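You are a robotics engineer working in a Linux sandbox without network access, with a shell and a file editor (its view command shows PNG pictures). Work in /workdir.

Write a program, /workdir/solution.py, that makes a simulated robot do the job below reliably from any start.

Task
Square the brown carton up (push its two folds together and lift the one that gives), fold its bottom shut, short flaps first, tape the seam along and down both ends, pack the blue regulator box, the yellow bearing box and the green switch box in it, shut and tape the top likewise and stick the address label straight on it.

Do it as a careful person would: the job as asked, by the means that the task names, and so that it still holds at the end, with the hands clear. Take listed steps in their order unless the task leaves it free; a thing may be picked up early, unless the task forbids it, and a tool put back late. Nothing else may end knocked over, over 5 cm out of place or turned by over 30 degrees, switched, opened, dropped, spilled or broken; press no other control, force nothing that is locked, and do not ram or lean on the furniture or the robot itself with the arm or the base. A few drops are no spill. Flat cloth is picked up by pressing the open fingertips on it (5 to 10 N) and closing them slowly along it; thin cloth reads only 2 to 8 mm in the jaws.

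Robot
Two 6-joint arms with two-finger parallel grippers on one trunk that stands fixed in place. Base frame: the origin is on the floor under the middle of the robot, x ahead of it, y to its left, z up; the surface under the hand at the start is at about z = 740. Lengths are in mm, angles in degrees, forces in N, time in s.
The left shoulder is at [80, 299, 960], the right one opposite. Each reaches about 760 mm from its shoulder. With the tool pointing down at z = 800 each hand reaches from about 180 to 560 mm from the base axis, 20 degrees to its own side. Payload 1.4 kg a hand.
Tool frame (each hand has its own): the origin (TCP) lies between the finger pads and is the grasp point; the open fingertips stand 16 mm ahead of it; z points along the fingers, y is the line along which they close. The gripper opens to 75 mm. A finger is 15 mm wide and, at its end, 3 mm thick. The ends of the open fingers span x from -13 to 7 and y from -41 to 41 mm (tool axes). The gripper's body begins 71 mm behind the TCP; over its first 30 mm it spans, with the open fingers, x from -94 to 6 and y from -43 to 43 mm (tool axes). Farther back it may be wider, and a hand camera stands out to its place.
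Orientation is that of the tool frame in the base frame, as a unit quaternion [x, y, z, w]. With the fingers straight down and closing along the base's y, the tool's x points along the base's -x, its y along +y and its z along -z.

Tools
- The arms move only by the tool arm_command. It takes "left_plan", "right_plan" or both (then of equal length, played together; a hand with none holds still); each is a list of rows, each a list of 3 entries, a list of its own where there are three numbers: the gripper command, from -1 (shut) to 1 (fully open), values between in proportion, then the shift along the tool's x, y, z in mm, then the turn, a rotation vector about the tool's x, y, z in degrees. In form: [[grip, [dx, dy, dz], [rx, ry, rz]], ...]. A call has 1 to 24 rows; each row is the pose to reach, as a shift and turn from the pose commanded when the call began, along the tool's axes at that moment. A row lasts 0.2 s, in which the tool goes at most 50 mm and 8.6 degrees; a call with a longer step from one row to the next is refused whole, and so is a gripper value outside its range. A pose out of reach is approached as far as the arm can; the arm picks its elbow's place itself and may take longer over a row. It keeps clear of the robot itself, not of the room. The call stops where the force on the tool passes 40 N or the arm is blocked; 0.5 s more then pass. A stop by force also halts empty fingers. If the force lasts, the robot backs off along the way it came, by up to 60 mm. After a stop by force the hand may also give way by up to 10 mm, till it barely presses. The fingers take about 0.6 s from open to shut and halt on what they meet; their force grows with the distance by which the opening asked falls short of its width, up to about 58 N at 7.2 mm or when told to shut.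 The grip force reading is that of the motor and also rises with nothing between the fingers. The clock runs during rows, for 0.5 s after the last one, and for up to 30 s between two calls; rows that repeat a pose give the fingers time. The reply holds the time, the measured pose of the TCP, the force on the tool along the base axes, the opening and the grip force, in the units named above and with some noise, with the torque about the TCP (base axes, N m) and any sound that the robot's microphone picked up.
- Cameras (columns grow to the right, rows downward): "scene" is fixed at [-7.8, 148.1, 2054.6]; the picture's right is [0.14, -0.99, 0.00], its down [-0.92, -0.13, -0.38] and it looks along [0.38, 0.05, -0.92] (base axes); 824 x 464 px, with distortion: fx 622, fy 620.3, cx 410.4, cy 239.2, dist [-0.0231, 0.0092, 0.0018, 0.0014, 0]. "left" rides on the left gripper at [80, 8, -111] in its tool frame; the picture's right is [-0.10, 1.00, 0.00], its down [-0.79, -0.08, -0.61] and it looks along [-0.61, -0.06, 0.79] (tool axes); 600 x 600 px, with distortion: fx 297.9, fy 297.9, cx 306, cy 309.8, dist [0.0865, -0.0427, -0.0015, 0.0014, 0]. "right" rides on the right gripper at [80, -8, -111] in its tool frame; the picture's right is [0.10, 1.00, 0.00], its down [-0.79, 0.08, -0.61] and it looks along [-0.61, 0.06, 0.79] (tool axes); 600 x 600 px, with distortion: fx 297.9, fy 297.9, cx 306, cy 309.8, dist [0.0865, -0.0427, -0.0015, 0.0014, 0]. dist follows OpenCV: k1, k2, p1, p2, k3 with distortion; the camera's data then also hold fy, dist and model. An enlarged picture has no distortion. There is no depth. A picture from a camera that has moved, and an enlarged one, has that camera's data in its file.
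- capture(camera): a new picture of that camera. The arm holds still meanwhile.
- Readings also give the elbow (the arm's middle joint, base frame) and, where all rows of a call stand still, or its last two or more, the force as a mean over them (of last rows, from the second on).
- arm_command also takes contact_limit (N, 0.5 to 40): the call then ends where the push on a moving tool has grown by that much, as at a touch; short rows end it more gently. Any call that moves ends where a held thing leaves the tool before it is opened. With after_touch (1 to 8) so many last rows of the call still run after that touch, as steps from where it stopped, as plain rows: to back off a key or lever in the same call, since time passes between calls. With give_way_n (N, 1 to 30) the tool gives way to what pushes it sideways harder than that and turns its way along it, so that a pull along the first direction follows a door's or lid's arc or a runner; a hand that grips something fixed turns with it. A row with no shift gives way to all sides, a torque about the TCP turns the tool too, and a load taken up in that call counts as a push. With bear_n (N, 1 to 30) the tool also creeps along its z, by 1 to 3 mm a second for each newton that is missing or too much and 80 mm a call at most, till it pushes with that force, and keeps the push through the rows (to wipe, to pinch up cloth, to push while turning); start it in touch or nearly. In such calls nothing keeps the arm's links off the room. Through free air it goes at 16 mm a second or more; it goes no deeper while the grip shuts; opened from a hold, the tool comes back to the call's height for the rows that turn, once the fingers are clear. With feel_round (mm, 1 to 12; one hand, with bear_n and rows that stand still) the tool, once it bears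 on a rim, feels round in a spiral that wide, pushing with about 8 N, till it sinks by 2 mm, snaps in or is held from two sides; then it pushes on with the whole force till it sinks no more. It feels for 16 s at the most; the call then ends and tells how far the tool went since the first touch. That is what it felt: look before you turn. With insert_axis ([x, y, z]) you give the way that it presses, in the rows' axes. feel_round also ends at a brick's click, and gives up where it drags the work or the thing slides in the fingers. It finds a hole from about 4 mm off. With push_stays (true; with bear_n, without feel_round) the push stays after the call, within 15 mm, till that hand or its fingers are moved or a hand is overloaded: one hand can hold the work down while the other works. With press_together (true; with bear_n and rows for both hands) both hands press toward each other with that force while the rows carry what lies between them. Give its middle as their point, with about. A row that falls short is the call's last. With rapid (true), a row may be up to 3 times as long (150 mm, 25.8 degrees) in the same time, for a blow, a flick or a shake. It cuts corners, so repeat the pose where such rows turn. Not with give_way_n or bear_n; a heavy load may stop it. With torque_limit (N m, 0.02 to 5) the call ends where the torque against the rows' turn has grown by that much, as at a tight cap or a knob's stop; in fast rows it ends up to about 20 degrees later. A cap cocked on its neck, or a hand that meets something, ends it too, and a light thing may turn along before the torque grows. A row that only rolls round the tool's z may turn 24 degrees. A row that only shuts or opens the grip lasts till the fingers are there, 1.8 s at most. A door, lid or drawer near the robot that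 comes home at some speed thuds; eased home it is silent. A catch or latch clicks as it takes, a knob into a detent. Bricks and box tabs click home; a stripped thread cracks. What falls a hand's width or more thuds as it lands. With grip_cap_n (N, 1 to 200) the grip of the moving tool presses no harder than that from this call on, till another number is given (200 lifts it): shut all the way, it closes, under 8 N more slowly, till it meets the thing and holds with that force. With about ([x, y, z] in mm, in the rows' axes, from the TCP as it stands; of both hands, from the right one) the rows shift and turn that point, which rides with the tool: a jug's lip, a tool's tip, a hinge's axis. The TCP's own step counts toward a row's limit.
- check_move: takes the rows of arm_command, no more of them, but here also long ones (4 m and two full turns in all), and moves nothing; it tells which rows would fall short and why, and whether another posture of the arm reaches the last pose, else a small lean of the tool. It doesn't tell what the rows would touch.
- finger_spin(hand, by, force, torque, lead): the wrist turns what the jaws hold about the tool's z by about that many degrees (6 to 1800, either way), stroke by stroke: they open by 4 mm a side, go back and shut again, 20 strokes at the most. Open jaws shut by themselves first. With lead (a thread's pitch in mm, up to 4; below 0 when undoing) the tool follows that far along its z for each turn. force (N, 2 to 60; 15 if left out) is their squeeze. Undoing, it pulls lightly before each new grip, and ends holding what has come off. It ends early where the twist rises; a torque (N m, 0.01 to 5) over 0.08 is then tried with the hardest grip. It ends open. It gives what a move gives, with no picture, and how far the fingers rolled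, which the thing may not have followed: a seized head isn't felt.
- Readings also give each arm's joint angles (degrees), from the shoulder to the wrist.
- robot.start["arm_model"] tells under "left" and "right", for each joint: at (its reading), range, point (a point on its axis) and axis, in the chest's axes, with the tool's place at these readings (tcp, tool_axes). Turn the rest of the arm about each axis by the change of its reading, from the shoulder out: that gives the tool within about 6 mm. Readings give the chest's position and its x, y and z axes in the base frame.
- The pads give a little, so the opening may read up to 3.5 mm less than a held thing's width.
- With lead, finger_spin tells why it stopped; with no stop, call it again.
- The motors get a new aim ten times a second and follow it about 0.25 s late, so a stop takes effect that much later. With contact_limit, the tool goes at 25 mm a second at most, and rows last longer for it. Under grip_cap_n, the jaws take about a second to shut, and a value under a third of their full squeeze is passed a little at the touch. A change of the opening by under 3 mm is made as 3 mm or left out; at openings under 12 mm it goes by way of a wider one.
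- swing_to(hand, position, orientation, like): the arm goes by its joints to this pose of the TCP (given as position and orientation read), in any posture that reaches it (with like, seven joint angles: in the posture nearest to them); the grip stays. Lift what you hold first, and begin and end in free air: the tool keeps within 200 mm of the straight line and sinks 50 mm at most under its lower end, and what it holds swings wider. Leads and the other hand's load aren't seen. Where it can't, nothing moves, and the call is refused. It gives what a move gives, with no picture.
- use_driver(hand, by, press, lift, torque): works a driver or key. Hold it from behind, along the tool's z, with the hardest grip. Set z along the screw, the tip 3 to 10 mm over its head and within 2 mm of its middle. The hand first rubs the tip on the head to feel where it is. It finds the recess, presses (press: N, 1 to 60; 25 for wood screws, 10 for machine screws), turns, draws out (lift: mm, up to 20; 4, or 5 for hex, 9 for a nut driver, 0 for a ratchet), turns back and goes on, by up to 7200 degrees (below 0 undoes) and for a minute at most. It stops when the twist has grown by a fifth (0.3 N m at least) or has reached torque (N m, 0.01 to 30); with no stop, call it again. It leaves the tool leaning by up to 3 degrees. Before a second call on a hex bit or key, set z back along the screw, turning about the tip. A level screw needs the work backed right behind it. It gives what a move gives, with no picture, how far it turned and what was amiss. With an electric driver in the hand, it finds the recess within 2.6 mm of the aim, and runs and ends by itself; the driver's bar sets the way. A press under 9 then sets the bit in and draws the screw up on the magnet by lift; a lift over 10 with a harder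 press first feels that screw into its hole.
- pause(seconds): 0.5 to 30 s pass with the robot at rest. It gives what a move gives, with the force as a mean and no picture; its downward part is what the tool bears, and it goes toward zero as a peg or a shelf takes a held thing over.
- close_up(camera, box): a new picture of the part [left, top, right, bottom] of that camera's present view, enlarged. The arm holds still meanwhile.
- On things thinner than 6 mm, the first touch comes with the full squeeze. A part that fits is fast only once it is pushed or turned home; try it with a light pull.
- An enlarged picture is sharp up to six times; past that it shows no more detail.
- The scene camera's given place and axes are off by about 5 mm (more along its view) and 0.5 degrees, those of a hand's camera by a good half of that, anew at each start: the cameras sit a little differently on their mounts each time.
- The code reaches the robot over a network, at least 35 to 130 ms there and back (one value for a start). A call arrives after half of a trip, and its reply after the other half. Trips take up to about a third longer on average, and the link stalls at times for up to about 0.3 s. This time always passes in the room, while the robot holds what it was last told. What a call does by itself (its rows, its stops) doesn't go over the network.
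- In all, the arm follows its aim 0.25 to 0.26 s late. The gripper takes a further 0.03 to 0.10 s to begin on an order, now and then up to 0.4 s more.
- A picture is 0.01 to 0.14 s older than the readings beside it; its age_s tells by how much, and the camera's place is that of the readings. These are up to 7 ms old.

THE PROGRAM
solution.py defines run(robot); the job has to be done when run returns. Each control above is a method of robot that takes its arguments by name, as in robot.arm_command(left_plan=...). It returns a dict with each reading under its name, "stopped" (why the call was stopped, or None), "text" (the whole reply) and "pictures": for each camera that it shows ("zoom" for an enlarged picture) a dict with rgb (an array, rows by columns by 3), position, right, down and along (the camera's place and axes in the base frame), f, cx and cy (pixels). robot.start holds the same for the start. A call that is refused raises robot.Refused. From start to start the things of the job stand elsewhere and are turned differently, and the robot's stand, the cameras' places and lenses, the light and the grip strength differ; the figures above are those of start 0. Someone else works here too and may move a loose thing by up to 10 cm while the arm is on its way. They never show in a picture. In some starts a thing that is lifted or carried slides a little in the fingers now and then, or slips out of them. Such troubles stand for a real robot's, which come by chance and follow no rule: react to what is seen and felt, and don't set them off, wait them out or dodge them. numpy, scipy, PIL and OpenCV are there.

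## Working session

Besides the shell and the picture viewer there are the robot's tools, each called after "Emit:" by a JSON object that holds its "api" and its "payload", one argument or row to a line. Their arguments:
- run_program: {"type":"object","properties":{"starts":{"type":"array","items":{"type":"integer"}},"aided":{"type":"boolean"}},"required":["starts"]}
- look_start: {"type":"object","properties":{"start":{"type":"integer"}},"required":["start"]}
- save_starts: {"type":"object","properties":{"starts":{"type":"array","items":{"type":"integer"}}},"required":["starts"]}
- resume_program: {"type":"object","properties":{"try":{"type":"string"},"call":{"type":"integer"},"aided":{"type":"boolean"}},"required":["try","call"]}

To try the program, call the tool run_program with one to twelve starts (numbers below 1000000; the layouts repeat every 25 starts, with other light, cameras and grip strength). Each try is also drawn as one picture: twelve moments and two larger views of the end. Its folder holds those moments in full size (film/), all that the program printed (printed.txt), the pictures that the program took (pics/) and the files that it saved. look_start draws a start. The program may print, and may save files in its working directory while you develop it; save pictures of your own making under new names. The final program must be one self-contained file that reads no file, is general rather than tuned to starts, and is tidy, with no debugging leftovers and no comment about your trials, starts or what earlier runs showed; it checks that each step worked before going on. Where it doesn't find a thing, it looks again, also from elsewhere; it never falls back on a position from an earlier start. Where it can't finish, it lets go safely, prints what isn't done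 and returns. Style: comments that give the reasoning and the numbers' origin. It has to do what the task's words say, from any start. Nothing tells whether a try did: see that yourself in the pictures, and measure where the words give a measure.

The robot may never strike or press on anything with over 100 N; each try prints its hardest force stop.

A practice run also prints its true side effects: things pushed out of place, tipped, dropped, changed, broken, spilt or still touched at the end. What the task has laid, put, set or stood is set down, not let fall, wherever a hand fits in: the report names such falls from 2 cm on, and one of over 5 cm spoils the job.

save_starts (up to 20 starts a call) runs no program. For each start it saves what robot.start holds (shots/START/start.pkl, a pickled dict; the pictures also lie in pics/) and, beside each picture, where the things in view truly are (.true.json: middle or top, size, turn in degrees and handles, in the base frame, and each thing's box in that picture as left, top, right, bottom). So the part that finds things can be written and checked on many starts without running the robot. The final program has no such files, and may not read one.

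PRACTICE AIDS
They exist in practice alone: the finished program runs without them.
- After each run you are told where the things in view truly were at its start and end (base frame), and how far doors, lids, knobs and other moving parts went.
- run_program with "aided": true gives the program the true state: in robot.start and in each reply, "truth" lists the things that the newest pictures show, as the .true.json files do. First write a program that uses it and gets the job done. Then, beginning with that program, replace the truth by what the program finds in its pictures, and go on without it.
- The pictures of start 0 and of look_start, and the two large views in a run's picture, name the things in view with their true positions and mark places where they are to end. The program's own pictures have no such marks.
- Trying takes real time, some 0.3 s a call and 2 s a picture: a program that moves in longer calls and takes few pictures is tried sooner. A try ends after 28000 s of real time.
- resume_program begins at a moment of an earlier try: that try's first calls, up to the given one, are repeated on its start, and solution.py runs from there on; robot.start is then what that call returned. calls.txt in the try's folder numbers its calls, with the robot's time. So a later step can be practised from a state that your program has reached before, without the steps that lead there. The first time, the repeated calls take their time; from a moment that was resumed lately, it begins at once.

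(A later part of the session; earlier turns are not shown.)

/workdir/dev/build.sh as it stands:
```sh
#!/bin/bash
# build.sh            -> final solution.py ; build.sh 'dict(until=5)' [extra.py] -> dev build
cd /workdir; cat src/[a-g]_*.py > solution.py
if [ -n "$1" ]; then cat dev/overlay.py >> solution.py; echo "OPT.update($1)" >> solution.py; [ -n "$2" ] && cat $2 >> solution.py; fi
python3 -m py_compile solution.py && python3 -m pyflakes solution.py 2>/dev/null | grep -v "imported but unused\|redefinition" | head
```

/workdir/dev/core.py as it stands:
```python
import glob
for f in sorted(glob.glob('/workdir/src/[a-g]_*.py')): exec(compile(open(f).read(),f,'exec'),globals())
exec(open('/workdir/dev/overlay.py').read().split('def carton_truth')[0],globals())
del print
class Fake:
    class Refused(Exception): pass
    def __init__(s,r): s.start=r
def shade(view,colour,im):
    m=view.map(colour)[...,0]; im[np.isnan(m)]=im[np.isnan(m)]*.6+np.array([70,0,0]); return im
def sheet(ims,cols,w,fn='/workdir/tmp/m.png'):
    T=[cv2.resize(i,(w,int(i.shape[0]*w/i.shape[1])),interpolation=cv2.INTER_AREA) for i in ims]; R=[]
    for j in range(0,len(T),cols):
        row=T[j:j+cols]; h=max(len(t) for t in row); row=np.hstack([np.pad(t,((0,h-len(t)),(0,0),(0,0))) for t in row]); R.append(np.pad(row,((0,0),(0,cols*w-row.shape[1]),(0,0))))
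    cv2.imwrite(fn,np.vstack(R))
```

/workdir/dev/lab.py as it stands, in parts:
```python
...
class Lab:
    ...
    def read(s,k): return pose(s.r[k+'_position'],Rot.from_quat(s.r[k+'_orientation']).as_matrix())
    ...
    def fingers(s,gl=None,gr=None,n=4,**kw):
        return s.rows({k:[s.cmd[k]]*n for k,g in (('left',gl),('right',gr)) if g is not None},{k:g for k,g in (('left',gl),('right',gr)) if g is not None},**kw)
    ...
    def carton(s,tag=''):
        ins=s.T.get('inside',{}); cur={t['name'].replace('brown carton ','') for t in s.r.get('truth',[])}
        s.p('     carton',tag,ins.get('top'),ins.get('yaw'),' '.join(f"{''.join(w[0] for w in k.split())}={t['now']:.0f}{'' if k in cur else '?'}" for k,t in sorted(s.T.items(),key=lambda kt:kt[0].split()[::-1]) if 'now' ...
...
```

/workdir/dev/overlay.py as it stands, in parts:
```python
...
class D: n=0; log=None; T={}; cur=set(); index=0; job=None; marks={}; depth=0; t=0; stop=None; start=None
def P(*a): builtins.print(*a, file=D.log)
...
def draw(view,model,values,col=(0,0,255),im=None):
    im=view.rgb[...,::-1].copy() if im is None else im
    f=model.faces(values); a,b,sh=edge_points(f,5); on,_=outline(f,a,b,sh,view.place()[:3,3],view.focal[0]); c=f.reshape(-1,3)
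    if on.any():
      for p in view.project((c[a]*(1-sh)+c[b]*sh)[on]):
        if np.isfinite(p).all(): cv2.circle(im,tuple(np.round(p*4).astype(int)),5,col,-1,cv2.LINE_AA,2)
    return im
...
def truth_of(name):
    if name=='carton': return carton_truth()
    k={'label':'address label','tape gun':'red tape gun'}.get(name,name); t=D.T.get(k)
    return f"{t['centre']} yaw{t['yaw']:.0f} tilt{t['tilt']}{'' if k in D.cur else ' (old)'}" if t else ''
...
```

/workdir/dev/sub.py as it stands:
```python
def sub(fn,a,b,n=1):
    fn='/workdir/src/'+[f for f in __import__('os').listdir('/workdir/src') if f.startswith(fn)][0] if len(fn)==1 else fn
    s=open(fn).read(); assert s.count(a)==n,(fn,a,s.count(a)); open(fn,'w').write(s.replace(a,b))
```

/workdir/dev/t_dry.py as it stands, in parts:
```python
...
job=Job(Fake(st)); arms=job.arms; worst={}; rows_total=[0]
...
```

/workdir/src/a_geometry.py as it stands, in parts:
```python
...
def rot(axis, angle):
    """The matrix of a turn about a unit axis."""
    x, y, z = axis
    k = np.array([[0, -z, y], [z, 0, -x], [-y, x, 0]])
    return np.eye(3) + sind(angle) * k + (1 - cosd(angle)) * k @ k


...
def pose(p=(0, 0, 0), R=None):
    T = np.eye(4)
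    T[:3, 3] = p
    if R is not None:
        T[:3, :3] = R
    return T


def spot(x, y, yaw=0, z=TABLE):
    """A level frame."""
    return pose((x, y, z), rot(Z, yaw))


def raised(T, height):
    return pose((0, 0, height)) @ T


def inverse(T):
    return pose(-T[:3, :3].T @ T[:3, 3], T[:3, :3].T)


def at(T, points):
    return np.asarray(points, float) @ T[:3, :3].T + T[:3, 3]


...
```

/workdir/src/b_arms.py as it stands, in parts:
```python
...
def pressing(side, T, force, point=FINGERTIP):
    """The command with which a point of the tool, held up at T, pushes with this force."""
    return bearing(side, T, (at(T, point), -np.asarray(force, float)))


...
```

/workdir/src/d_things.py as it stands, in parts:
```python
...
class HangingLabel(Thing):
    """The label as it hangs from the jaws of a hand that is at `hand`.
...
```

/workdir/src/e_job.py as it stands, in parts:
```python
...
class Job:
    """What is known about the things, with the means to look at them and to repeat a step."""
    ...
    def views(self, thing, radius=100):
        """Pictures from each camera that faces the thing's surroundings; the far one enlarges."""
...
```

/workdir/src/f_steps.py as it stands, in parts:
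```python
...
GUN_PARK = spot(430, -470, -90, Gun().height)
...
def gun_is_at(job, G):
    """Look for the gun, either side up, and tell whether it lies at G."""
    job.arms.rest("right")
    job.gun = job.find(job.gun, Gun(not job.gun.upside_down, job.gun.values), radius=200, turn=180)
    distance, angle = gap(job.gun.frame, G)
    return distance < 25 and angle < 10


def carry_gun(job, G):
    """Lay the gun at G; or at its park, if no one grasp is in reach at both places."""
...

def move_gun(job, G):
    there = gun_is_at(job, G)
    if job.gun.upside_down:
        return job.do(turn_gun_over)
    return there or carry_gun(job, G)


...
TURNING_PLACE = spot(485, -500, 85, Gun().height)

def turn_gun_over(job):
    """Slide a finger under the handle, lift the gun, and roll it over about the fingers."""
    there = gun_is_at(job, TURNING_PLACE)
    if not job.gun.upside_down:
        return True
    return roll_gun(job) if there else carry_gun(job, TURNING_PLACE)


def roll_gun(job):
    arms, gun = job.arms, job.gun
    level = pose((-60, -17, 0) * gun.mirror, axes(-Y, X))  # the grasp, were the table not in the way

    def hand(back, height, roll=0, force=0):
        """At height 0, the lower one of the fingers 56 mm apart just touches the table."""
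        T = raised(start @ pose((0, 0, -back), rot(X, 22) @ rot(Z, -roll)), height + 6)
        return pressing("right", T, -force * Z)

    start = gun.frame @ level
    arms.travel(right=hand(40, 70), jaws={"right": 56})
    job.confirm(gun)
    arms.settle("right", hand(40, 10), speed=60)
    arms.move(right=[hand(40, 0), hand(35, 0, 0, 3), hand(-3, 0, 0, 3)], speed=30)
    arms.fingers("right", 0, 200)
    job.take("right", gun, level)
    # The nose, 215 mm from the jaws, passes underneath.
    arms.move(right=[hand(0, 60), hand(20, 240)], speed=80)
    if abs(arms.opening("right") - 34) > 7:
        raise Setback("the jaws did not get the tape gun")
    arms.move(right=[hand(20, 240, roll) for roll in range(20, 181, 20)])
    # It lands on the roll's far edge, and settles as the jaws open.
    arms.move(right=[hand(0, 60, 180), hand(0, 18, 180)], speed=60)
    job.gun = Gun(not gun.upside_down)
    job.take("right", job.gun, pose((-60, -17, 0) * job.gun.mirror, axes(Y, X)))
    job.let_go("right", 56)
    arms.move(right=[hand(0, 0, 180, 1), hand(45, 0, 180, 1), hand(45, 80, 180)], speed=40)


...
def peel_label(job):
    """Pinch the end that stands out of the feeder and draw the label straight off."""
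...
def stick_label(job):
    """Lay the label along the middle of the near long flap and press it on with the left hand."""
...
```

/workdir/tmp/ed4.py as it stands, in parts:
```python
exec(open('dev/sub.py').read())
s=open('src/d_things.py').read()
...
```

```bash
cd /workdir; python3 - <<'E'
exec(open('dev/sub.py').read())
sub('f','''def move_gun(job, G):
    there''','''def move_gun(job, G):
    """Have the gun lie at G, right side up."""
    there''')
sub('f','''def turn_gun_over(job):
    """Slide a finger under the handle, lift the gun, and roll it over about the fingers."""
''','''def turn_gun_over(job):
''')
sub('f','''def roll_gun(job):
    arms, gun''','''def roll_gun(job):
    """Slide a finger under the handle, lift the gun, and roll it over about the fingers."""
    arms, gun''')
sub('f','''        T = raised(start @ pose((0, 0, -back), rot(X, 22) @ rot(Z, -roll)), height + 6)
        return pressing("right", T, -force * Z)
''','''        pitch = np.interp(roll, (0, 180), (15, 22))  # as low as the wrist's range allows
        T = raised(start @ pose((0, 0, -back), rot(X, pitch) @ rot(Z, -roll)), height + 5.5)
        return pressing("right", T, -force * Z)
''')
E
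cat > tmp/x3.py <<'E'

# ---- scenario: label on the flat carton with a skewed pinch; gun rolled over, carried, rolled back
SKEW={3:6,14:-7}
_at_label=at_label
def x_peel(job):
    global at_label
    k=HangingLabel.PADS@spot(0,0,SKEW[D.start],0)@inverse(HangingLabel.PADS)
    at_label=lambda L,a,h:_at_label(L,a,h)@(k if L[2,3]>100 else pose())
    try: return peel_label(job)
    finally: at_label=_at_label
class Flat:
    def __init__(s,f): s.frame=f
def x_stick(job):
    global _look
    if not hasattr(D,'S'): D.S=spot(*at(job.carton.frame,(0,10,0))[:2],0,751); P('target',D.S[:2,3]-(42.5,0))
    look=Job.look
    def fake(self): look(self); return Flat(D.S)
    Job.look=fake
    try: return stick_label(job)
    finally: Job.look=look
_fit2=fit
def fit(model,guess,views,*a,**k):
    s,v=_fit2(model,guess,views,*a,**k)
    if isinstance(model,HangingLabel):
        P('  hanging',round(s,2),v); cv2.imwrite(f'hang{D.n:04d}.jpg',draw(views[0],model,v))
    return s,v
def x_roll(job):
    roll_gun(job); return True
def x_carry(job,G):
    gun_is_at(job,G); P('  gun',job.gun.upside_down,job.gun.values,truth_of('tape gun')); carry_gun(job,G); return True
def plan(job):
    first=[(find_carton,),(calibrate,),(find_tools,)]
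    if D.start in SKEW: return {'a':first+[(x_peel,),(x_stick,)]}
    mid=[(x_carry,spot(440,-300,{4:-20,11:30}[D.start],769))] if D.start in (4,11) else []
    return {'a':first+[(move_gun,TURNING_PLACE@pose(34*Y)),(x_roll,)]+mid+[(move_gun,GUN_PARK)]}
E
dev/build.sh 'dict(strict=1)' tmp/x3.py; cat dev/overlay.py | head -120; cat dev/t_dry.py
```

```text
# ======================================================================= DEV OVERLAY
import pickle, glob, os, re, time, traceback, builtins
np.set_printoptions(precision=1, suppress=True, linewidth=200)
class D: n=0; log=None; T={}; cur=set(); index=0; job=None; marks={}; depth=0; t=0; stop=None; start=None
def P(*a): builtins.print(*a, file=D.log)
def print(*a):
    builtins.print(*a)
    if D.log: P('  ##', *a)
def freeze(o):
    if type(o).__name__ in ('Job','Arms','Calibration','View','Box','Gun','Label','FlatCarton','Carton'):
        if id(o) in freeze.seen: return ('ref', id(o))
        freeze.seen.add(id(o))
        d={k:v for k,v in o.__dict__.items() if k not in ('robot','maps')}
        if 'rgb' in d: d['rgb']=cv2.imencode('.png',d['rgb'],[cv2.IMWRITE_PNG_COMPRESSION,1])[1].tobytes()
        if 'reading' in d: d['reading']={k:v for k,v in d['reading'].items() if k!='pictures'}
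        return ('obj', id(o), type(o).__name__, {k:freeze(v) for k,v in d.items()})
    if isinstance(o,dict): return ('dict',{k:freeze(v) for k,v in o.items()})
    if isinstance(o,(list,tuple)): return (type(o).__name__,[freeze(v) for v in o])
    return ('raw',o)
def thaw(f,seen):
    if f[0]=='ref': return seen[f[1]]
    if f[0]=='obj':
        o=seen[f[1]]=object.__new__(globals()[f[2]]); o.__dict__.update({k:thaw(v,seen) for k,v in f[3].items()})
        if f[2]=='Calibration' and len(o.values)==30:
            c=Calibration(); c.made=bool(o.values.any()); c.values=np.r_[o.values,0,0,0]; c.certainty[:30,:30]=o.certainty; c.grey=o.grey; o.__dict__=c.__dict__
        if f[2]=='View': o.__dict__.setdefault('hidden',o.__dict__.get('behind_arms')); o.maps={}; o.rgb=cv2.imdecode(np.frombuffer(o.rgb,np.uint8),1)
        return o
    if f[0]=='dict': return {k:thaw(v,seen) for k,v in f[1].items()}
    if f[0] in('list','tuple'): return getattr(builtins,f[0])(thaw(v,seen) for v in f[1])
    return f[1]
def dump(o,fn): freeze.seen=set(); pickle.dump(freeze(o),open(fn,'wb'))
def load(fn): return thaw(pickle.load(open(fn,'rb')),{})
def draw(view,model,values,col=(0,0,255),im=None):
    im=view.rgb[...,::-1].copy() if im is None else im
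    f=model.faces(values); a,b,sh=edge_points(f,5); on,_=outline(f,a,b,sh,view.place()[:3,3],view.focal[0]); c=f.reshape(-1,3)
    if on.any():
      for p in view.project((c[a]*(1-sh)+c[b]*sh)[on]):
        if np.isfinite(p).all(): cv2.circle(im,tuple(np.round(p*4).astype(int)),5,col,-1,cv2.LINE_AA,2)
    return im
def strip(ims,h=400): return np.hstack([cv2.resize(i,(int(i.shape[1]*h/i.shape[0]),h),interpolation=cv2.INTER_AREA) for i in ims])
def carton_truth():
    c={k.replace('brown carton ',''):v for k,v in D.T.items() if k in D.cur and 'carton' in k}; out=''
    if 'brown carton' in c and 'back wall' in c:
        a,b=np.array(c['brown carton']['centre']),np.array(c['back wall']['centre']); out+=f"mid{(a+b)/2} "
    elif 'left wall' in c and 'right wall' in c:
        a,b=np.array(c['left wall']['centre']),np.array(c['right wall']['centre']); out+=f"mid{(a+b)/2} "
    if 'brown carton' in c: t=c['brown carton']; out+=f"front{t['centre']} tilt{t['tilt']} yaw{t['yaw']:.0f} "
    if 'inside' in c: t=c['inside']; out+=f"in{t['top']} {(t['yaw']+180)%180-90:.0f} "
    return out+' '.join(f"{''.join(w[0] for w in k.split())}={t['now']:.0f}" for k,t in sorted(c.items(),key=lambda kt:kt[0].split()[::-1]) if 'now' in t and (abs(t['now'])>1.5))
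def truth_of(name):
    if name=='carton': return carton_truth()
    k={'label':'address label','tape gun':'red tape gun'}.get(name,name); t=D.T.get(k)
    return f"{t['centre']} yaw{t['yaw']:.0f} tilt{t['tilt']}{'' if k in D.cur else ' (old)'}" if t else ''
_call=Arms.call
def call(self,name,**kw):
    try: r=_call(self,name,**kw)
    except Setback: D.n+=1; raise
    D.n+=1; D.t=r.get('t',D.t)
    if name in('arm_command','swing_to'): D.cur=set()
    for t in r.get('truth') or []: D.T[t['name']]=t; name in('capture','close_up') and D.cur.add(t['name'])
    extra=[l for l in r['text'].split('\n') if l.strip() and not re.match(r'(left|right)_|t:|chest|stops so far|(left|right) joints allow',l)]
    if extra and name in('arm_command','swing_to'): P('     !!',D.n,' / '.join(extra)[:300])
    return r
Arms.call=call
_play=Arms.play
def play(self,rows,**kw):
    import sys
    f=sys._getframe(1)
    while f.f_code.co_name in('move','travel','settle','fingers','rest','lift'): f=f.f_back
    try: _play(self,rows,**kw)
    finally:
        P(f'    {D.n} {f.f_code.co_name}:{f.f_lineno}',' | '.join(f"{k[0]} tip{at(self.where(k),FINGERTIP).round()} e{(self.read(k)[:3,3]-rows[k][-1][:3,3]).round()} r{turn_of(self.read(k)[:3,:3]@rows[k][-1][:3,:3].T).round()} F{np.round(self.reading[k+'_ft_force'])} o{self.opening(k)}" for k in rows).replace('. ',' ').replace('.]',']'))
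        if D.job and isinstance((D.job.held['right'] or [0])[0],Gun) and f.f_code.co_name=='run_gun': P('         roller',f.f_locals['roller']()); (abs(f.f_locals['roller']()[2]+20)<5 and f.f_locals['roller']()[1]<-100 and 'height' not in f.f_locals or abs(f.f_locals['roller']()[1]-100)<12) and spy_gun(self,f.f_locals['S'])
Arms.play=play
def spy_gun(arms,S):
    keep=arms.reading; r=arms.call('capture',camera='scene'); arms.reading=keep; T={t['name']:t for t in r.get('truth') or []}
    if 'red tape gun' in T and ('brown carton inside' in D.T):
        g,c=T['red tape gun'],T.get('brown carton inside') or D.T['brown carton inside']; K=spot(*c['top'][:2],(c['yaw']+180)%180-90,S[2,3])
        P('         roller GUN true',at(inverse(K),np.array(g['centre'])),'yaw',round(g['yaw']-90-yaw_of(K)),'read',at(inverse(S),(arms.where("right") @ inverse(TAPING_GRASP))[:3,3]),'' if 'brown carton inside' in T else 'old')
_command=Arms.command
def command(self,side,T):
    m=margin(side,T)
    if m<-1: P('     margin',side,round(m),T[:3,3],joints_for(side,T))
    return _command(self,side,T)
Arms.command=command
_locate=locate
def locate(models,views,radius,turn):
    t=time.process_time()
    dump(dict(models=list(models),views=views,radius=radius,turn=turn,truth={k:D.T[k] for k in D.cur}),f'v{D.n:04d}.pkl')
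    s,v,m=_locate(models,views,radius,turn)
    P(f'  see {D.n} {type(m).__name__}{"(lying)" if getattr(m,"lying",0) else ""}#{list(models).index(m)} {"".join(w.camera[0] for w in views)} s={s:.2f} {v} ({time.process_time()-t:.1f}s) TRUE {truth_of(m.name)}')
    cv2.imwrite(f'v{D.n:04d}.jpg',strip([draw(w,m,v) for w in views]))
    return s,v,m
_fit=fit
def fit(model,guess,views,*a,**k):
    if k.get('calibrate'): dump(dict(model=model,views=views),f'cal{D.n:04d}.pkl')
    s,v=_fit(model,guess,views,*a,**k)
    if k.get('calibrate'):
        c=views[0].calibration.values; P(f'  calibrated s={s:.2f} {v}',c[:6],c[6:18],c[18:30],c[30:]*100)
    return s,v
_table_edge=table_edge
def table_edge(v):
    r=_table_edge(v); P('  edge',r[:2,3],yaw_of(r)); return r
_tape_seen=tape_seen
def tape_seen(job):
    r=_tape_seen(job); P('  tape',r); return r
_box_grasp=box_grasp
def box_grasp(job,box,place):
    g,t=_box_grasp(job,box,place); P('  grasp',box.name[0],box.values,'none' if g is None else f"t{t} c{np.degrees(np.arcsin(g[2,1])):.0f}",'fence',round(job.leftmost)); return g,t
_picture=Job.picture
def picture(self,camera):
    import sys
    v=_picture(self,camera); f=sys._getframe(1)
    if f.f_code.co_name=='pack':
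        box=f.f_locals['box']; top=v.project(at(raised(box.frame,f.f_locals['floor']),face_points(box.local[:1]))); im=v.rgb[...,::-1].copy()
        [cv2.circle(im,tuple(p.astype(int)),2,(0,0,255),-1) for p in top if np.isfinite(p).all()]; cv2.imwrite(f'in{D.n:04d}.jpg',im)
        c=D.T.get('brown carton inside'); t=D.T.get(box.name)
        P('  packed board',np.nan_to_num(sample(v.map('board'),top)[:,0]).mean().round(2),'off',round(f.f_locals['off'],1),'TRUE',at(inverse(spot(*c['top'][:2],(c['yaw']+180)%180-90)),t['centre']) if c and t else '')
"""dry run with a perfect robot and oracle looks: margins and clearances"""
exec(open('/workdir/dev/core.py').read())
import sys,json,os
start=int(sys.argv[1]); st=pickle.load(open(f'/workdir/shots/{start if start<25 else 0}/start.pkl','rb')); T={}
for f in glob.glob(f'/workdir/shots/{start if start<25 else 0}/pics/*.true.json'):
    for t in json.load(open(f))['things']: T[t['name']]=t
job=Job(Fake(st)); arms=job.arms; worst={}; rows_total=[0]
def where():
    f=sys._getframe(2)
    while f.f_code.co_name in('move','travel','settle','fingers','rest','lift','play','<dictcomp>','<listcomp>'): f=f.f_back
    return f'{D.index}:{f.f_code.co_name}:{f.f_lineno}'
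def play(self,rows,**k):
    self.reading=dict(self.reading); n=max(map(len,rows.values())); rows_total[0]+=n+3
    for i in range(0,n,2):
        q={s:joints_for(s,rows[s][i]) if s in rows else self.true_joints(s) for s in SIDES}
        c=clearance(self.balls('left',q['left'])+(0,0,1000,0),[],self.balls('right',q['right'])+(0,0,1000,0))
        if c<15: key=('arms',where()); worst[key]=min(worst.get(key,99),round(c))
        if sys._getframe(2).f_code.co_name=='travel':
          for s in rows:
            c=clearance(self.balls(s,q[s]),self.blocks.values(),np.array([[0,0,0,0.]]))
            if c<5:
                nm=min(self.blocks,key=lambda k:clearance(self.balls(s,q[s]),[self.blocks[k]],np.array([[0,0,0,0.]])))
                key=('room',s,where(),nm[:6] if clearance(self.balls(s,q[s]),[],np.array([[0,0,0,0.]]))>c+.01 else 'table'); worst[key]=min(worst.get(key,(99,)),(round(c),i,n))
    for s,p in rows.items():
        self.aim[s]=p[-1]; self.reading[s+'_position']=p[-1][:3,3]; self.reading[s+'_orientation']=Rotation.from_matrix(p[-1][:3,:3]).as_quat(); self.reading[s+'_joint angles']=np.insert(joints_for(s,p[-1]),2,0)
        self.reading[s+'_opening']=self.jaws[s] or D.width
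    self.moves+=1; self.heard="rip"
Arms.play=play; Arms.call=lambda *a,**k:None; D.width=2.8
_c=Arms.command
def command(self,side,U):
    m=margin(side,U)
    if m<2: key=('margin',side,where()); 
    if m<2 and m<worst.get(key,(99,))[0]: worst[key]=(round(float(m),1),joints_for(side,U).round(),'off',np.round(gap(self.calibration.correction(side,joints_for(side,_c(self,side,U)))@_c(self,side,U),U)))
    return _c(self,side,U)
Arms.command=command
i=T['brown carton inside']; y=i['yaw']+90
job.carton.values=np.r_[np.array(i['top'][:2])+45*np.array([cosd(y),sind(y)]),y]
g=T.get('red tape gun',dict(centre=(500,-220),yaw=10)); job.gun.values=np.r_[g['centre'][:2],g['yaw']]; l=T['address label']; job.label.values=np.r_[l['centre'][:2],l['yaw']+90]
for b in job.boxes: b.true=np.r_[T[b.name]['centre'][:2],T[b.name]['yaw']]
def poly(T,x0,x1,y0,y1): return at(T,[(x0,y0,0),(x1,y0,0),(x1,y1,0),(x0,y1,0)])[:,:2]
def sep(A,B):
    best=-1e9
    for P_,Q in((A,B),(B,A)):
        for i in range(4):
            n=unit((P_[(i+1)%4]-P_[i])[::-1]*(1,-1)); best=max(best,(Q@n).min()-(P_@n).max())
    return best
def foot(t,v=None):
    F=spot(*(t.values if v is None else v)[:3])
    if isinstance(t,FlatCarton): return poly(F,-136,136,-290,120)
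    if isinstance(t,Carton): return poly(F,-136,136,-123,123) if t.lying else poly(F,-88,88,-123,123)
    if isinstance(t,Box): return poly(F,-t.size[0]/2,t.size[0]/2,-t.size[1]/2,t.size[1]/2)
    if isinstance(t,Label): return poly(F,-28,86,-60,60)
    return poly(F,-153,150,-45,45)
SYN=None
if start>=25:
    rng=np.random.default_rng(start); U=rng.uniform
    while 1:
        oy=rng.choice([0,0,0,50,50,100,-50]); SYN=U(210,365)
        job.carton.values=np.r_[min(SYN+U(95,240),535),175+oy+U(-45,30),U(-15,28)]
        job.label.values=np.r_[min(SYN+U(390,515),790),-60+oy+U(-35,30),U(-27,27)]
        job.gun.values=np.r_[SYN+U(165,245),-246+oy+U(-25,45),U(-12,25)]
        for b in job.boxes: b.true=np.r_[min(SYN+U(55,410),725),U(130,550),U(-180,180)]
        F=[foot(job.carton),foot(job.label),foot(job.gun)]+[foot(b,b.true) for b in job.boxes]
        if all(sep(F[i],F[j])>(25 if j>2 else 10) for j in range(6) for i in range(j)): break
print('layout',start,'edge',SYN and round(SYN),'C',job.carton.values.round(),'L',job.label.values.round(),'gun',job.gun.values.round(),*[b.true.round() for b in job.boxes])
_ex=Job.expect
def expect(self,*cs):
    a,b=self.carton,cs[0]
    for t in np.linspace(0,1,8) if type(a)==type(b) and getattr(a,'lying',0)==getattr(b,'lying',0) else (1,):
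        v=a.values[:3]*(1-t)+b.values[:3]*t
        for o in [self.label,self.gun]+[x for x in self.boxes if not getattr(x,'packed',0)]:
            d=sep(foot(b,v),foot(o,getattr(o,'true',None)))
            if d<0: key=('shove',where(),o.name[:6]); worst[key]=min(worst.get(key,0),round(d))
    _ex(self,*cs)
Job.expect=expect
_pk=pack
def pack(job,box,*a):
    r=_pk(job,box,*a); box.packed=r; return r
def sight(self,*things,**k):
    t=things[0]
    if isinstance(t,Box) and t.true is not None: t.values=t.true; t.true=None; t.last=None
    
    D.width=getattr(t,'width',2.8) or 2.8; t.last=t.values
    self.arms.blocks[t.name]=t.block(); return t
Job.sight=sight; Job.picture=Job.views=lambda *a:[]
_lg=Job.let_go
def let_go(self,side,o): t=self.held[side][0]; _lg(self,side,o); t.last=t.values
Job.let_go=let_go
EDGE=[271,217,316,245,230,235,226,320,310,232,265,330,259,214,260,270,322,361,245,270,220,270,337,265,315][start] if start<25 else SYN
table_edge=lambda v: spot(EDGE,0) if start!=18 else spot(0,0,-33)@pose((205,0,0))
class V:
    def hide_behind(*a): pass
    def project(*a): return np.zeros((9,2))+3
    def map(*a): return np.zeros((9,9,2),np.float32)
Job.picture=lambda *a:V()
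fit=lambda m,v,*a,**k:(0 if isinstance(m,Label) else 1,v); 
strokes=[0]
def tape_seen(job):
    if not job.carton.taped: strokes[0]=0
    return [strokes[0]>0,strokes[0]>0,strokes[0]>1]
_rg=run_gun
def run_gun(*a): strokes[0]+=1; _rg(*a)
_w=Arms.where
exec(open('/workdir/src/f_steps.py').read().split('def open_up')[1].split('def astride')[0].join(['def open_up','']).replace('< span - 12','< span + 999'))
_bg=box_grasp
def box_grasp(job,box,place):
    g,t=_bg(job,box,place); notes.append(f"{box.name[0]}{box.values.round().astype(int)}:"+('none' if g is None else f"t{t}c{np.degrees(np.arcsin(g[2,1])):.0f}")); return g,t
notes=[]
_pl=place
def place(job,*a):
    r=_pl(job,*a)
    if not r and 'pack' in steps[D.index][0].__name__: notes.append(f'place{job.expected[0].values[:2].round()}')
    return r
steps=[s for part in plan(job).values() for s in part]
if os.environ.get('PACK'):
    job.edge=table_edge(0); job.gun.values=np.r_[430,-470,-90.]; job.sight(job.gun); job.sight(job.label); arms.rest()
    job.carton=Carton([job.on_table(job.before_feeder(440),-10,100),-10,0,90,0,0,0,0],other_end=90); steps=[s for s in steps if s[0].__name__ in('pack','find_boxes')]
for D.index,s in enumerate(steps):
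    if len(sys.argv)>2 and D.index>=int(sys.argv[2]): break
    try: job.do(*s)
    except Unfinished as e: print('UNFINISHED',D.index,e); break
for k,v in worst.items(): print(*k,v)
print(start,*notes)
print('robot time',rows_total[0]*.2)
```

Emit:
{"api": "run_program", "payload": {
  "starts": [3,14,4,11,12],
  "aided": true
}}

```text
start 3: the program ran to its end; ended at 149 s after 99 calls; force stops 0; side effects: none; picture: runs/087_start3/film.png
truly, at the start (base frame, mm): brown carton middle [405.0, 175.0, 742.0], turned -90.0 degrees; blue regulator box middle [434.0, 361.0, 760.0], turned -102.0 degrees; brown carton inside top [360.0, 175.0, 828.0], turned -90.0 degrees; yellow bearing box middle [611.0, 244.0, 755.0], turned 71.0 degrees; green switch box middle [613.0, 419.0, 757.0], turned 91.0 degrees; address label middle [640.0, -60.0, 815.0], turned -90.0 degrees; brown carton back bottom flap middle [311.0, 5.0, 752.0], turned to 0.0 degrees (shut 90.0, open 0.0); brown carton left bottom flap middle [315.0, 210.0, 749.0], turned to 0.0 degrees (shut 90.0, open 0.0); brown carton front bottom flap middle [311.0, 175.0, 742.0], turned to 0.0 degrees (shut 90.0, open 0.0); brown carton left wall middle [405.0, 210.0, 749.0], turned to 2.0 degrees (shut 90.0, open 0.0); brown carton back wall middle [405.0, 5.0, 752.0], turned to 178.0 degrees (shut 90.0, open 0.0); brown carton left top flap middle [495.0, 210.0, 749.0], turned to 0.0 degrees (shut 90.0, open 0.0); brown carton back top flap middle [499.0, 5.0, 752.0], turned to 0.0 degrees (shut 90.0, open 0.0); brown carton front top flap middle [499.0, 175.0, 742.0], turned to 0.0 degrees (shut 90.0, open 0.0); red tape gun middle [449.0, -246.0, 769.0], turned 10.0 degrees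; label feeder middle [666.0, -60.0, 777.0], turned -90.0 degrees
truly, at the end (base frame, mm): blue regulator box middle [434.0, 361.0, 760.0], turned -102.0 degrees; brown carton inside top [359.0, 174.0, 828.0], turned -90.0 degrees; yellow bearing box middle [611.0, 244.0, 755.0], turned 71.0 degrees; green switch box middle [613.0, 419.0, 757.0], turned 91.0 degrees; address label middle [359.0, 187.0, 751.0], turned 0.0 degrees; brown carton left bottom flap middle [314.0, 209.0, 748.0], turned to 0.3 degrees (shut 90.0, open 0.0); brown carton front bottom flap middle [310.0, 174.0, 742.0], turned to 0.0 degrees (shut 90.0, open 0.0); brown carton left wall middle [404.0, 209.0, 749.0], turned to 2.0 degrees (shut 90.0, open 0.0); red tape gun middle [449.0, -246.0, 769.0], turned 10.0 degrees; brown carton left top flap middle [494.0, 210.0, 749.0], turned to 0.0 degrees (shut 90.0, open 0.0); brown carton front top flap middle [498.0, 175.0, 742.0], turned to -0.0 degrees (shut 90.0, open 0.0); brown carton right bottom flap middle [315.0, -31.0, 745.0], turned to 0.2 degrees (shut 90.0, open 0.0); brown carton back bottom flap middle [310.0, 4.0, 752.0], turned to 0.0 degrees (shut 90.0, open 0.0); brown carton right wall middle [404.0, -31.0, 745.0], turned to 2.0 degrees (shut 90.0, open 0.0); brown carton back wall middle [404.0, 4.0, 752.0], turned to 178.0 degrees (shut 90.0, open 0.0); brown carton right top flap middle [494.0, -30.0, 745.0], turned to -0.0 degrees (shut 90.0, open 0.0)
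truly, parts that move: brown carton back bottom flap turns from 90 (shut) to 0 (open) degrees: 0 at the start, 0 to 0 on the way, 0 at the end; brown carton left bottom flap turns from 90 (shut) to 0 (open) degrees: 0 at the start, 0 to 0.3 on the way, 0.3 at the end; brown carton front bottom flap turns from 90 (shut) to 0 (open) degrees: 0 at the start, 0 to 0.2 on the way, 0 at the end; brown carton left wall turns from 90 (shut) to 0 (open) degrees: 2 at the start, 2 to 2 on the way, 2 at the end; brown carton back wall turns from 90 (shut) to 0 (open) degrees: 178 at the start, 178 to 178 on the way, 178 at the end; brown carton left top flap turns from 90 (shut) to 0 (open) degrees: 0 at the start, 0 to 0 on the way, 0 at the end; brown carton back top flap turns from 90 (shut) to 0 (open) degrees: 0 at the start, 0 to 0 on the way, 0 at the end; brown carton front top flap turns from 90 (shut) to 0 (open) degrees: 0 at the start, 0 to 0 on the way, -0 at the end

start 14: the program ran to its end; ended at 152 s after 100 calls; force stops 0; side effects: none; picture: runs/087_start14/film.png
truly, at the start (base frame, mm): brown carton middle [477.0, 150.0, 742.0], turned -83.0 degrees; blue regulator box middle [294.0, 389.0, 760.0], turned 112.0 degrees; brown carton inside top [433.0, 144.0, 828.0], turned -83.0 degrees; yellow bearing box middle [452.0, 474.0, 755.0], turned 107.0 degrees; green switch box middle [540.0, 398.0, 757.0], turned -144.0 degrees; address label middle [686.0, -78.0, 815.0], turned -94.0 degrees; brown carton back bottom flap middle [406.0, -31.0, 752.0], turned to 0.0 degrees (shut 90.0, open 0.0); brown carton front bottom flap middle [384.0, 138.0, 742.0], turned to 0.0 degrees (shut 90.0, open 0.0); brown carton left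 bottom flap middle [383.0, 173.0, 749.0], turned to 0.0 degrees (shut 90.0, open 0.0); brown carton right bottom flap middle [415.0, -65.0, 745.0], turned to -0.0 degrees (shut 90.0, open 0.0); brown carton back wall middle [499.0, -19.0, 752.0], turned to 178.0 degrees (shut 90.0, open 0.0); brown carton left wall middle [473.0, 185.0, 749.0], turned to 2.0 degrees (shut 90.0, open 0.0); red tape gun middle [420.0, -239.0, 769.0], turned 14.0 degrees; boxed table fan middle [455.0, 725.0, 820.0], turned -90.0 degrees; brown carton back top flap middle [592.0, -6.0, 752.0], turned to 0.0 degrees (shut 90.0, open 0.0); brown carton front top flap middle [570.0, 162.0, 742.0], turned to 0.0 degrees (shut 90.0, open 0.0)
truly, at the end (base frame, mm): brown carton middle [476.0, 149.0, 742.0], turned -82.0 degrees; blue regulator box middle [294.0, 389.0, 760.0], turned 112.0 degrees; brown carton inside top [432.0, 143.0, 828.0], turned -82.0 degrees; yellow bearing box middle [452.0, 474.0, 755.0], turned 107.0 degrees; green switch box middle [540.0, 398.0, 757.0], turned -144.0 degrees; address label middle [433.0, 164.0, 751.0], turned -1.0 degrees; brown carton left bottom flap middle [382.0, 172.0, 748.0], turned to 0.3 degrees (shut 90.0, open 0.0); red tape gun middle [420.0, -239.0, 769.0], turned 14.0 degrees; brown carton front bottom flap middle [383.0, 136.0, 742.0], turned to 0.0 degrees (shut 90.0, open 0.0); brown carton left wall middle [471.0, 184.0, 749.0], turned to 2.0 degrees (shut 90.0, open 0.0); brown carton right bottom flap middle [415.0, -66.0, 745.0], turned to 0.0 degrees (shut 90.0, open 0.0); brown carton back bottom flap middle [406.0, -32.0, 752.0], turned to 0.0 degrees (shut 90.0, open 0.0); brown carton left top flap middle [560.0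, 196.0, 749.0], turned to 0.0 degrees (shut 90.0, open 0.0); brown carton front top flap middle [569.0, 162.0, 742.0], turned to 0.0 degrees (shut 90.0, open 0.0); brown carton right wall middle [504.0, -54.0, 745.0], turned to 2.0 degrees (shut 90.0, open 0.0); brown carton back wall middle [499.0, -19.0, 752.0], turned to 178.0 degrees (shut 90.0, open 0.0)
truly, parts that move: brown carton back bottom flap turns from 90 (shut) to 0 (open) degrees: 0 at the start, 0 to 0 on the way, 0 at the end; brown carton front bottom flap turns from 90 (shut) to 0 (open) degrees: 0 at the start, 0 to 0 on the way, 0 at the end; brown carton left bottom flap turns from 90 (shut) to 0 (open) degrees: 0 at the start, 0 to 0.3 on the way, 0.3 at the end; brown carton right bottom flap turns from 90 (shut) to 0 (open) degrees: -0 at the start, -0 to -0 on the way, 0 at the end; brown carton back wall turns from 90 (shut) to 0 (open) degrees: 178 at the start, 178 to 178 on the way, 178 at the end; brown carton left wall turns from 90 (shut) to 0 (open) degrees: 2 at the start, 2 to 2 on the way, 2 at the end; brown carton back top flap turns from 90 (shut) to 0 (open) degrees: 0 at the start, 0 to 0 on the way, 0 at the end; brown carton front top flap turns from 90 (shut) to 0 (open) degrees: 0 at the start, 0 to 0 on the way, 0 at the end

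start 4: the program ran to its end; ended at 305 s after 166 calls; force stops 0; side effects: none; picture: runs/087_start4/film.png
truly, at the start (base frame, mm): brown carton middle [405.0, 175.0, 742.0], turned -90.0 degrees; blue regulator box middle [514.0, 395.0, 760.0], turned -141.0 degrees; brown carton inside top [360.0, 175.0, 828.0], turned -90.0 degrees; yellow bearing box middle [368.0, 415.0, 755.0], turned -110.0 degrees; green switch box middle [628.0, 382.0, 757.0], turned -116.0 degrees; address label middle [640.0, -60.0, 815.0], turned -90.0 degrees; brown carton back bottom flap middle [311.0, 5.0, 752.0], turned to 0.0 degrees (shut 90.0, open 0.0); brown carton left bottom flap middle [315.0, 210.0, 749.0], turned to 0.0 degrees (shut 90.0, open 0.0); brown carton back wall middle [405.0, 5.0, 752.0], turned to 178.0 degrees (shut 90.0, open 0.0); brown carton front bottom flap middle [311.0, 175.0, 742.0], turned to 0.0 degrees (shut 90.0, open 0.0); brown carton left wall middle [405.0, 210.0, 749.0], turned to 2.0 degrees (shut 90.0, open 0.0); brown carton back top flap middle [499.0, 5.0, 752.0], turned to 0.0 degrees (shut 90.0, open 0.0); brown carton left top flap middle [495.0, 210.0, 749.0], turned to 0.0 degrees (shut 90.0, open 0.0); brown carton front top flap middle [499.0, 175.0, 742.0], turned to 0.0 degrees (shut 90.0, open 0.0); red tape gun middle [449.0, -246.0, 769.0], turned 10.0 degrees; label feeder middle [666.0, -60.0, 777.0], turned -90.0 degrees
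truly, at the end (base frame, mm): brown carton middle [405.0, 175.0, 742.0], turned -90.0 degrees; blue regulator box middle [514.0, 395.0, 760.0], turned -141.0 degrees; brown carton inside top [360.0, 175.0, 828.0], turned -90.0 degrees; yellow bearing box middle [368.0, 415.0, 755.0], turned -110.0 degrees; green switch box middle [628.0, 382.0, 757.0], turned -116.0 degrees; address label middle [640.0, -60.0, 815.0], turned -90.0 degrees; red tape gun middle [519.0, -487.0, 767.0], turned 112.0 degrees; brown carton left bottom flap middle [315.0, 210.0, 749.0], turned to 0.0 degrees (shut 90.0, open 0.0); brown carton front bottom flap middle [311.0, 175.0, 742.0], turned to 0.0 degrees (shut 90.0, open 0.0); brown carton left wall middle [405.0, 210.0, 749.0], turned to 2.0 degrees (shut 90.0, open 0.0); orange work shirt middle [706.0, -503.0, 781.0], its own corners (two of the hem, then the upper outer ends) [[710.0, -602.0, 743.0], [683.0, -496.0, 742.0], [833.0, -587.0, 752.0], [643.0, -577.0, 741.0]], the middle of its top edge [737.0, -397.0, 744.0], 12% lying open; brown carton left top flap middle [495.0, 210.0, 749.0], turned to 0.0 degrees (shut 90.0, open 0.0); brown carton front top flap middle [499.0, 175.0, 742.0], turned to 0.0 degrees (shut 90.0, open 0.0); brown carton back bottom flap middle [311.0, 5.0, 752.0], turned to 0.0 degrees (shut 90.0, open 0.0); brown carton back wall middle [405.0, 5.0, 752.0], turned to 178.0 degrees (shut 90.0, open 0.0); brown carton back top flap middle [499.0, 5.0, 752.0], turned to 0.0 degrees (shut 90.0, open 0.0)
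truly, parts that move: brown carton back bottom flap turns from 90 (shut) to 0 (open) degrees: 0 at the start, 0 to 0 on the way, 0 at the end; brown carton left bottom flap turns from 90 (shut) to 0 (open) degrees: 0 at the start, 0 to 0 on the way, 0 at the end; brown carton back wall turns from 90 (shut) to 0 (open) degrees: 178 at the start, 178 to 178 on the way, 178 at the end; brown carton front bottom flap turns from 90 (shut) to 0 (open) degrees: 0 at the start, 0 to 0 on the way, 0 at the end; brown carton left wall turns from 90 (shut) to 0 (open) degrees: 2 at the start, 2 to 2 on the way, 2 at the end; brown carton back top flap turns from 90 (shut) to 0 (open) degrees: 0 at the start, 0 to 0 on the way, 0 at the end; brown carton left top flap turns from 90 (shut) to 0 (open) degrees: 0 at the start, 0 to 0 on the way, 0 at the end; brown carton front top flap turns from 90 (shut) to 0 (open) degrees: 0 at the start, 0 to 0 on the way, 0 at the end
turn_gun_over: the jaws did not get the tape gun

start 11: the program ran to its end; ended at 297 s after 163 calls; force stops 0; side effects: none; picture: runs/087_start11/film.png
truly, at the start (base frame, mm): brown carton middle [449.0, 219.0, 742.0], turned -73.0 degrees; blue regulator box middle [662.0, 455.0, 760.0], turned 147.0 degrees; brown carton inside top [406.0, 206.0, 828.0], turned -73.0 degrees; yellow bearing box middle [572.0, 426.0, 755.0], turned 93.0 degrees; green switch box middle [678.0, 338.0, 757.0], turned 36.0 degrees; address label middle [737.0, -72.0, 815.0], turned -65.0 degrees; brown carton back bottom flap middle [407.0, 29.0, 752.0], turned to 0.0 degrees (shut 90.0, open 0.0); brown carton right bottom flap middle [421.0, -4.0, 745.0], turned to -0.0 degrees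 (shut 90.0, open 0.0); brown carton front bottom flap middle [359.0, 192.0, 742.0], turned to 0.0 degrees (shut 90.0, open 0.0); brown carton left bottom flap middle [353.0, 227.0, 749.0], turned to 0.0 degrees (shut 90.0, open 0.0); brown carton back wall middle [497.0, 56.0, 752.0], turned to 178.0 degrees (shut 90.0, open 0.0); brown carton left wall middle [439.0, 252.0, 749.0], turned to 2.0 degrees (shut 90.0, open 0.0); brown carton left top flap middle [525.0, 278.0, 749.0], turned to 0.0 degrees (shut 90.0, open 0.0); brown carton front top flap middle [539.0, 245.0, 742.0], turned to 0.0 degrees (shut 90.0, open 0.0); brown carton back top flap middle [587.0, 82.0, 752.0], turned to 0.0 degrees (shut 90.0, open 0.0); red tape gun middle [505.0, -223.0, 769.0], turned 8.0 degrees
truly, at the end (base frame, mm): brown carton middle [449.0, 219.0, 742.0], turned -73.0 degrees; blue regulator box middle [662.0, 455.0, 760.0], turned 147.0 degrees; brown carton inside top [406.0, 206.0, 828.0], turned -73.0 degrees; yellow bearing box middle [572.0, 426.0, 755.0], turned 93.0 degrees; green switch box middle [678.0, 338.0, 757.0], turned 36.0 degrees; address label middle [737.0, -72.0, 815.0], turned -65.0 degrees; red tape gun middle [498.0, -506.0, 767.0], turned 104.0 degrees; brown carton left bottom flap middle [353.0, 227.0, 749.0], turned to 0.0 degrees (shut 90.0, open 0.0); brown carton front bottom flap middle [359.0, 192.0, 742.0], turned to 0.0 degrees (shut 90.0, open 0.0); brown carton left wall middle [439.0, 252.0, 749.0], turned to 2.0 degrees (shut 90.0, open 0.0); brown carton left top flap middle [525.0, 278.0, 749.0], turned to 0.0 degrees (shut 90.0, open 0.0); brown carton back bottom flap middle [407.0, 29.0, 752.0], turned to 0.0 degrees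 (shut 90.0, open 0.0); brown carton front top flap middle [539.0, 245.0, 742.0], turned to 0.0 degrees (shut 90.0, open 0.0); brown carton back wall middle [497.0, 56.0, 752.0], turned to 178.0 degrees (shut 90.0, open 0.0); orange work shirt middle [803.0, -508.0, 784.0], its own corners (two of the hem, then the upper outer ends) [[811.0, -602.0, 743.0], [784.0, -497.0, 742.0], [931.0, -588.0, 752.0], [743.0, -577.0, 741.0]], the middle of its top edge [834.0, -398.0, 744.0], 12% lying open
truly, parts that move: brown carton back bottom flap turns from 90 (shut) to 0 (open) degrees: 0 at the start, 0 to 0 on the way, 0 at the end; brown carton right bottom flap turns from 90 (shut) to 0 (open) degrees: -0 at the start, -0 to -0 on the way, -0 at the end; brown carton front bottom flap turns from 90 (shut) to 0 (open) degrees: 0 at the start, 0 to 0 on the way, 0 at the end; brown carton left bottom flap turns from 90 (shut) to 0 (open) degrees: 0 at the start, 0 to 0 on the way, 0 at the end; brown carton back wall turns from 90 (shut) to 0 (open) degrees: 178 at the start, 178 to 178 on the way, 178 at the end; brown carton left wall turns from 90 (shut) to 0 (open) degrees: 2 at the start, 2 to 2 on the way, 2 at the end; brown carton left top flap turns from 90 (shut) to 0 (open) degrees: 0 at the start, 0 to 0 on the way, 0 at the end; brown carton front top flap turns from 90 (shut) to 0 (open) degrees: 0 at the start, 0 to 0 on the way, 0 at the end
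turn_gun_over: the jaws did not get the tape gun

start 12: the program ran to its end; ended at 305 s after 172 calls; force stops 0; side effects: none; picture: runs/087_start12/film.png
truly, at the start (base frame, mm): blue regulator box middle [617.0, 525.0, 760.0], turned 84.0 degrees; brown carton inside top [451.0, 337.0, 828.0], turned -117.0 degrees; yellow bearing box middle [675.0, 432.0, 755.0], turned 85.0 degrees; green switch box middle [410.0, 519.0, 757.0], turned 2.0 degrees; address label middle [725.0, -22.0, 815.0], turned -92.0 degrees; brown carton front bottom flap middle [407.0, 359.0, 742.0], turned to 0.0 degrees (shut 90.0, open 0.0); brown carton left bottom flap middle [426.0, 388.0, 749.0], turned to 0.0 degrees (shut 90.0, open 0.0); brown carton right bottom flap middle [318.0, 174.0, 745.0], turned to -0.0 degrees (shut 90.0, open 0.0); brown carton right wall middle [398.0, 133.0, 745.0], turned to 2.0 degrees (shut 90.0, open 0.0); brown carton back bottom flap middle [331.0, 207.0, 752.0], turned to 0.0 degrees (shut 90.0, open 0.0); brown carton back wall middle [414.0, 165.0, 752.0], turned to 178.0 degrees (shut 90.0, open 0.0); brown carton right top flap middle [479.0, 93.0, 745.0], turned to -0.0 degrees (shut 90.0, open 0.0); brown carton left wall middle [507.0, 348.0, 749.0], turned to 2.0 degrees (shut 90.0, open 0.0); brown carton back top flap middle [498.0, 122.0, 752.0], turned to 0.0 degrees (shut 90.0, open 0.0); red tape gun middle [499.0, -168.0, 769.0], turned 21.0 degrees; brown carton left top flap middle [587.0, 307.0, 749.0], turned to 0.0 degrees (shut 90.0, open 0.0)
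truly, at the end (base frame, mm): brown carton middle [491.0, 316.0, 742.0], turned -117.0 degrees; blue regulator box middle [617.0, 525.0, 760.0], turned 84.0 degrees; brown carton inside top [451.0, 337.0, 828.0], turned -117.0 degrees; yellow bearing box middle [675.0, 432.0, 755.0], turned 85.0 degrees; green switch box middle [410.0, 519.0, 757.0], turned 2.0 degrees; address label middle [725.0, -22.0, 815.0], turned -92.0 degrees; brown carton back top flap middle [498.0, 122.0, 752.0], turned to 0.0 degrees (shut 90.0, open 0.0); brown carton back wall middle [414.0, 165.0, 752.0], turned to 178.0 degrees (shut 90.0, open 0.0); red tape gun middle [507.0, -509.0, 767.0], turned 104.0 degrees; brown carton back bottom flap middle [331.0, 207.0, 752.0], turned to 0.0 degrees (shut 90.0, open 0.0); brown carton front top flap middle [575.0, 274.0, 742.0], turned to 0.0 degrees (shut 90.0, open 0.0); brown carton left top flap middle [587.0, 307.0, 749.0], turned to 0.0 degrees (shut 90.0, open 0.0); label feeder middle [751.0, -23.0, 777.0], turned -92.0 degrees; brown carton left wall middle [507.0, 348.0, 749.0], turned to 2.0 degrees (shut 90.0, open 0.0); orange work shirt middle [753.0, -458.0, 784.0], its own corners (two of the hem, then the upper outer ends) [[761.0, -552.0, 743.0], [734.0, -447.0, 742.0], [881.0, -538.0, 752.0], [693.0, -527.0, 741.0]], the middle of its top edge [784.0, -348.0, 744.0], 12% lying open; brown carton front bottom flap middle [407.0, 359.0, 742.0], turned to 0.0 degrees (shut 90.0, open 0.0)
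truly, parts that move: brown carton front bottom flap turns from 90 (shut) to 0 (open) degrees: 0 at the start, 0 to 0 on the way, 0 at the end; brown carton left bottom flap turns from 90 (shut) to 0 (open) degrees: 0 at the start, 0 to 0 on the way, 0 at the end; brown carton right bottom flap turns from 90 (shut) to 0 (open) degrees: -0 at the start, -0 to -0 on the way, -0 at the end; brown carton right wall turns from 90 (shut) to 0 (open) degrees: 2 at the start, 2 to 2 on the way, 2 at the end; brown carton back bottom flap turns from 90 (shut) to 0 (open) degrees: 0 at the start, 0 to 0 on the way, 0 at the end; brown carton back wall turns from 90 (shut) to 0 (open) degrees: 178 at the start, 178 to 178 on the way, 178 at the end; brown carton right top flap turns from 90 (shut) to 0 (open) degrees: -0 at the start, -0 to -0 on the way, -0 at the end; brown carton left wall turns from 90 (shut) to 0 (open) degrees: 2 at the start, 2 to 2 on the way, 2 at the end
turn_gun_over: the jaws did not get the tape gun
```

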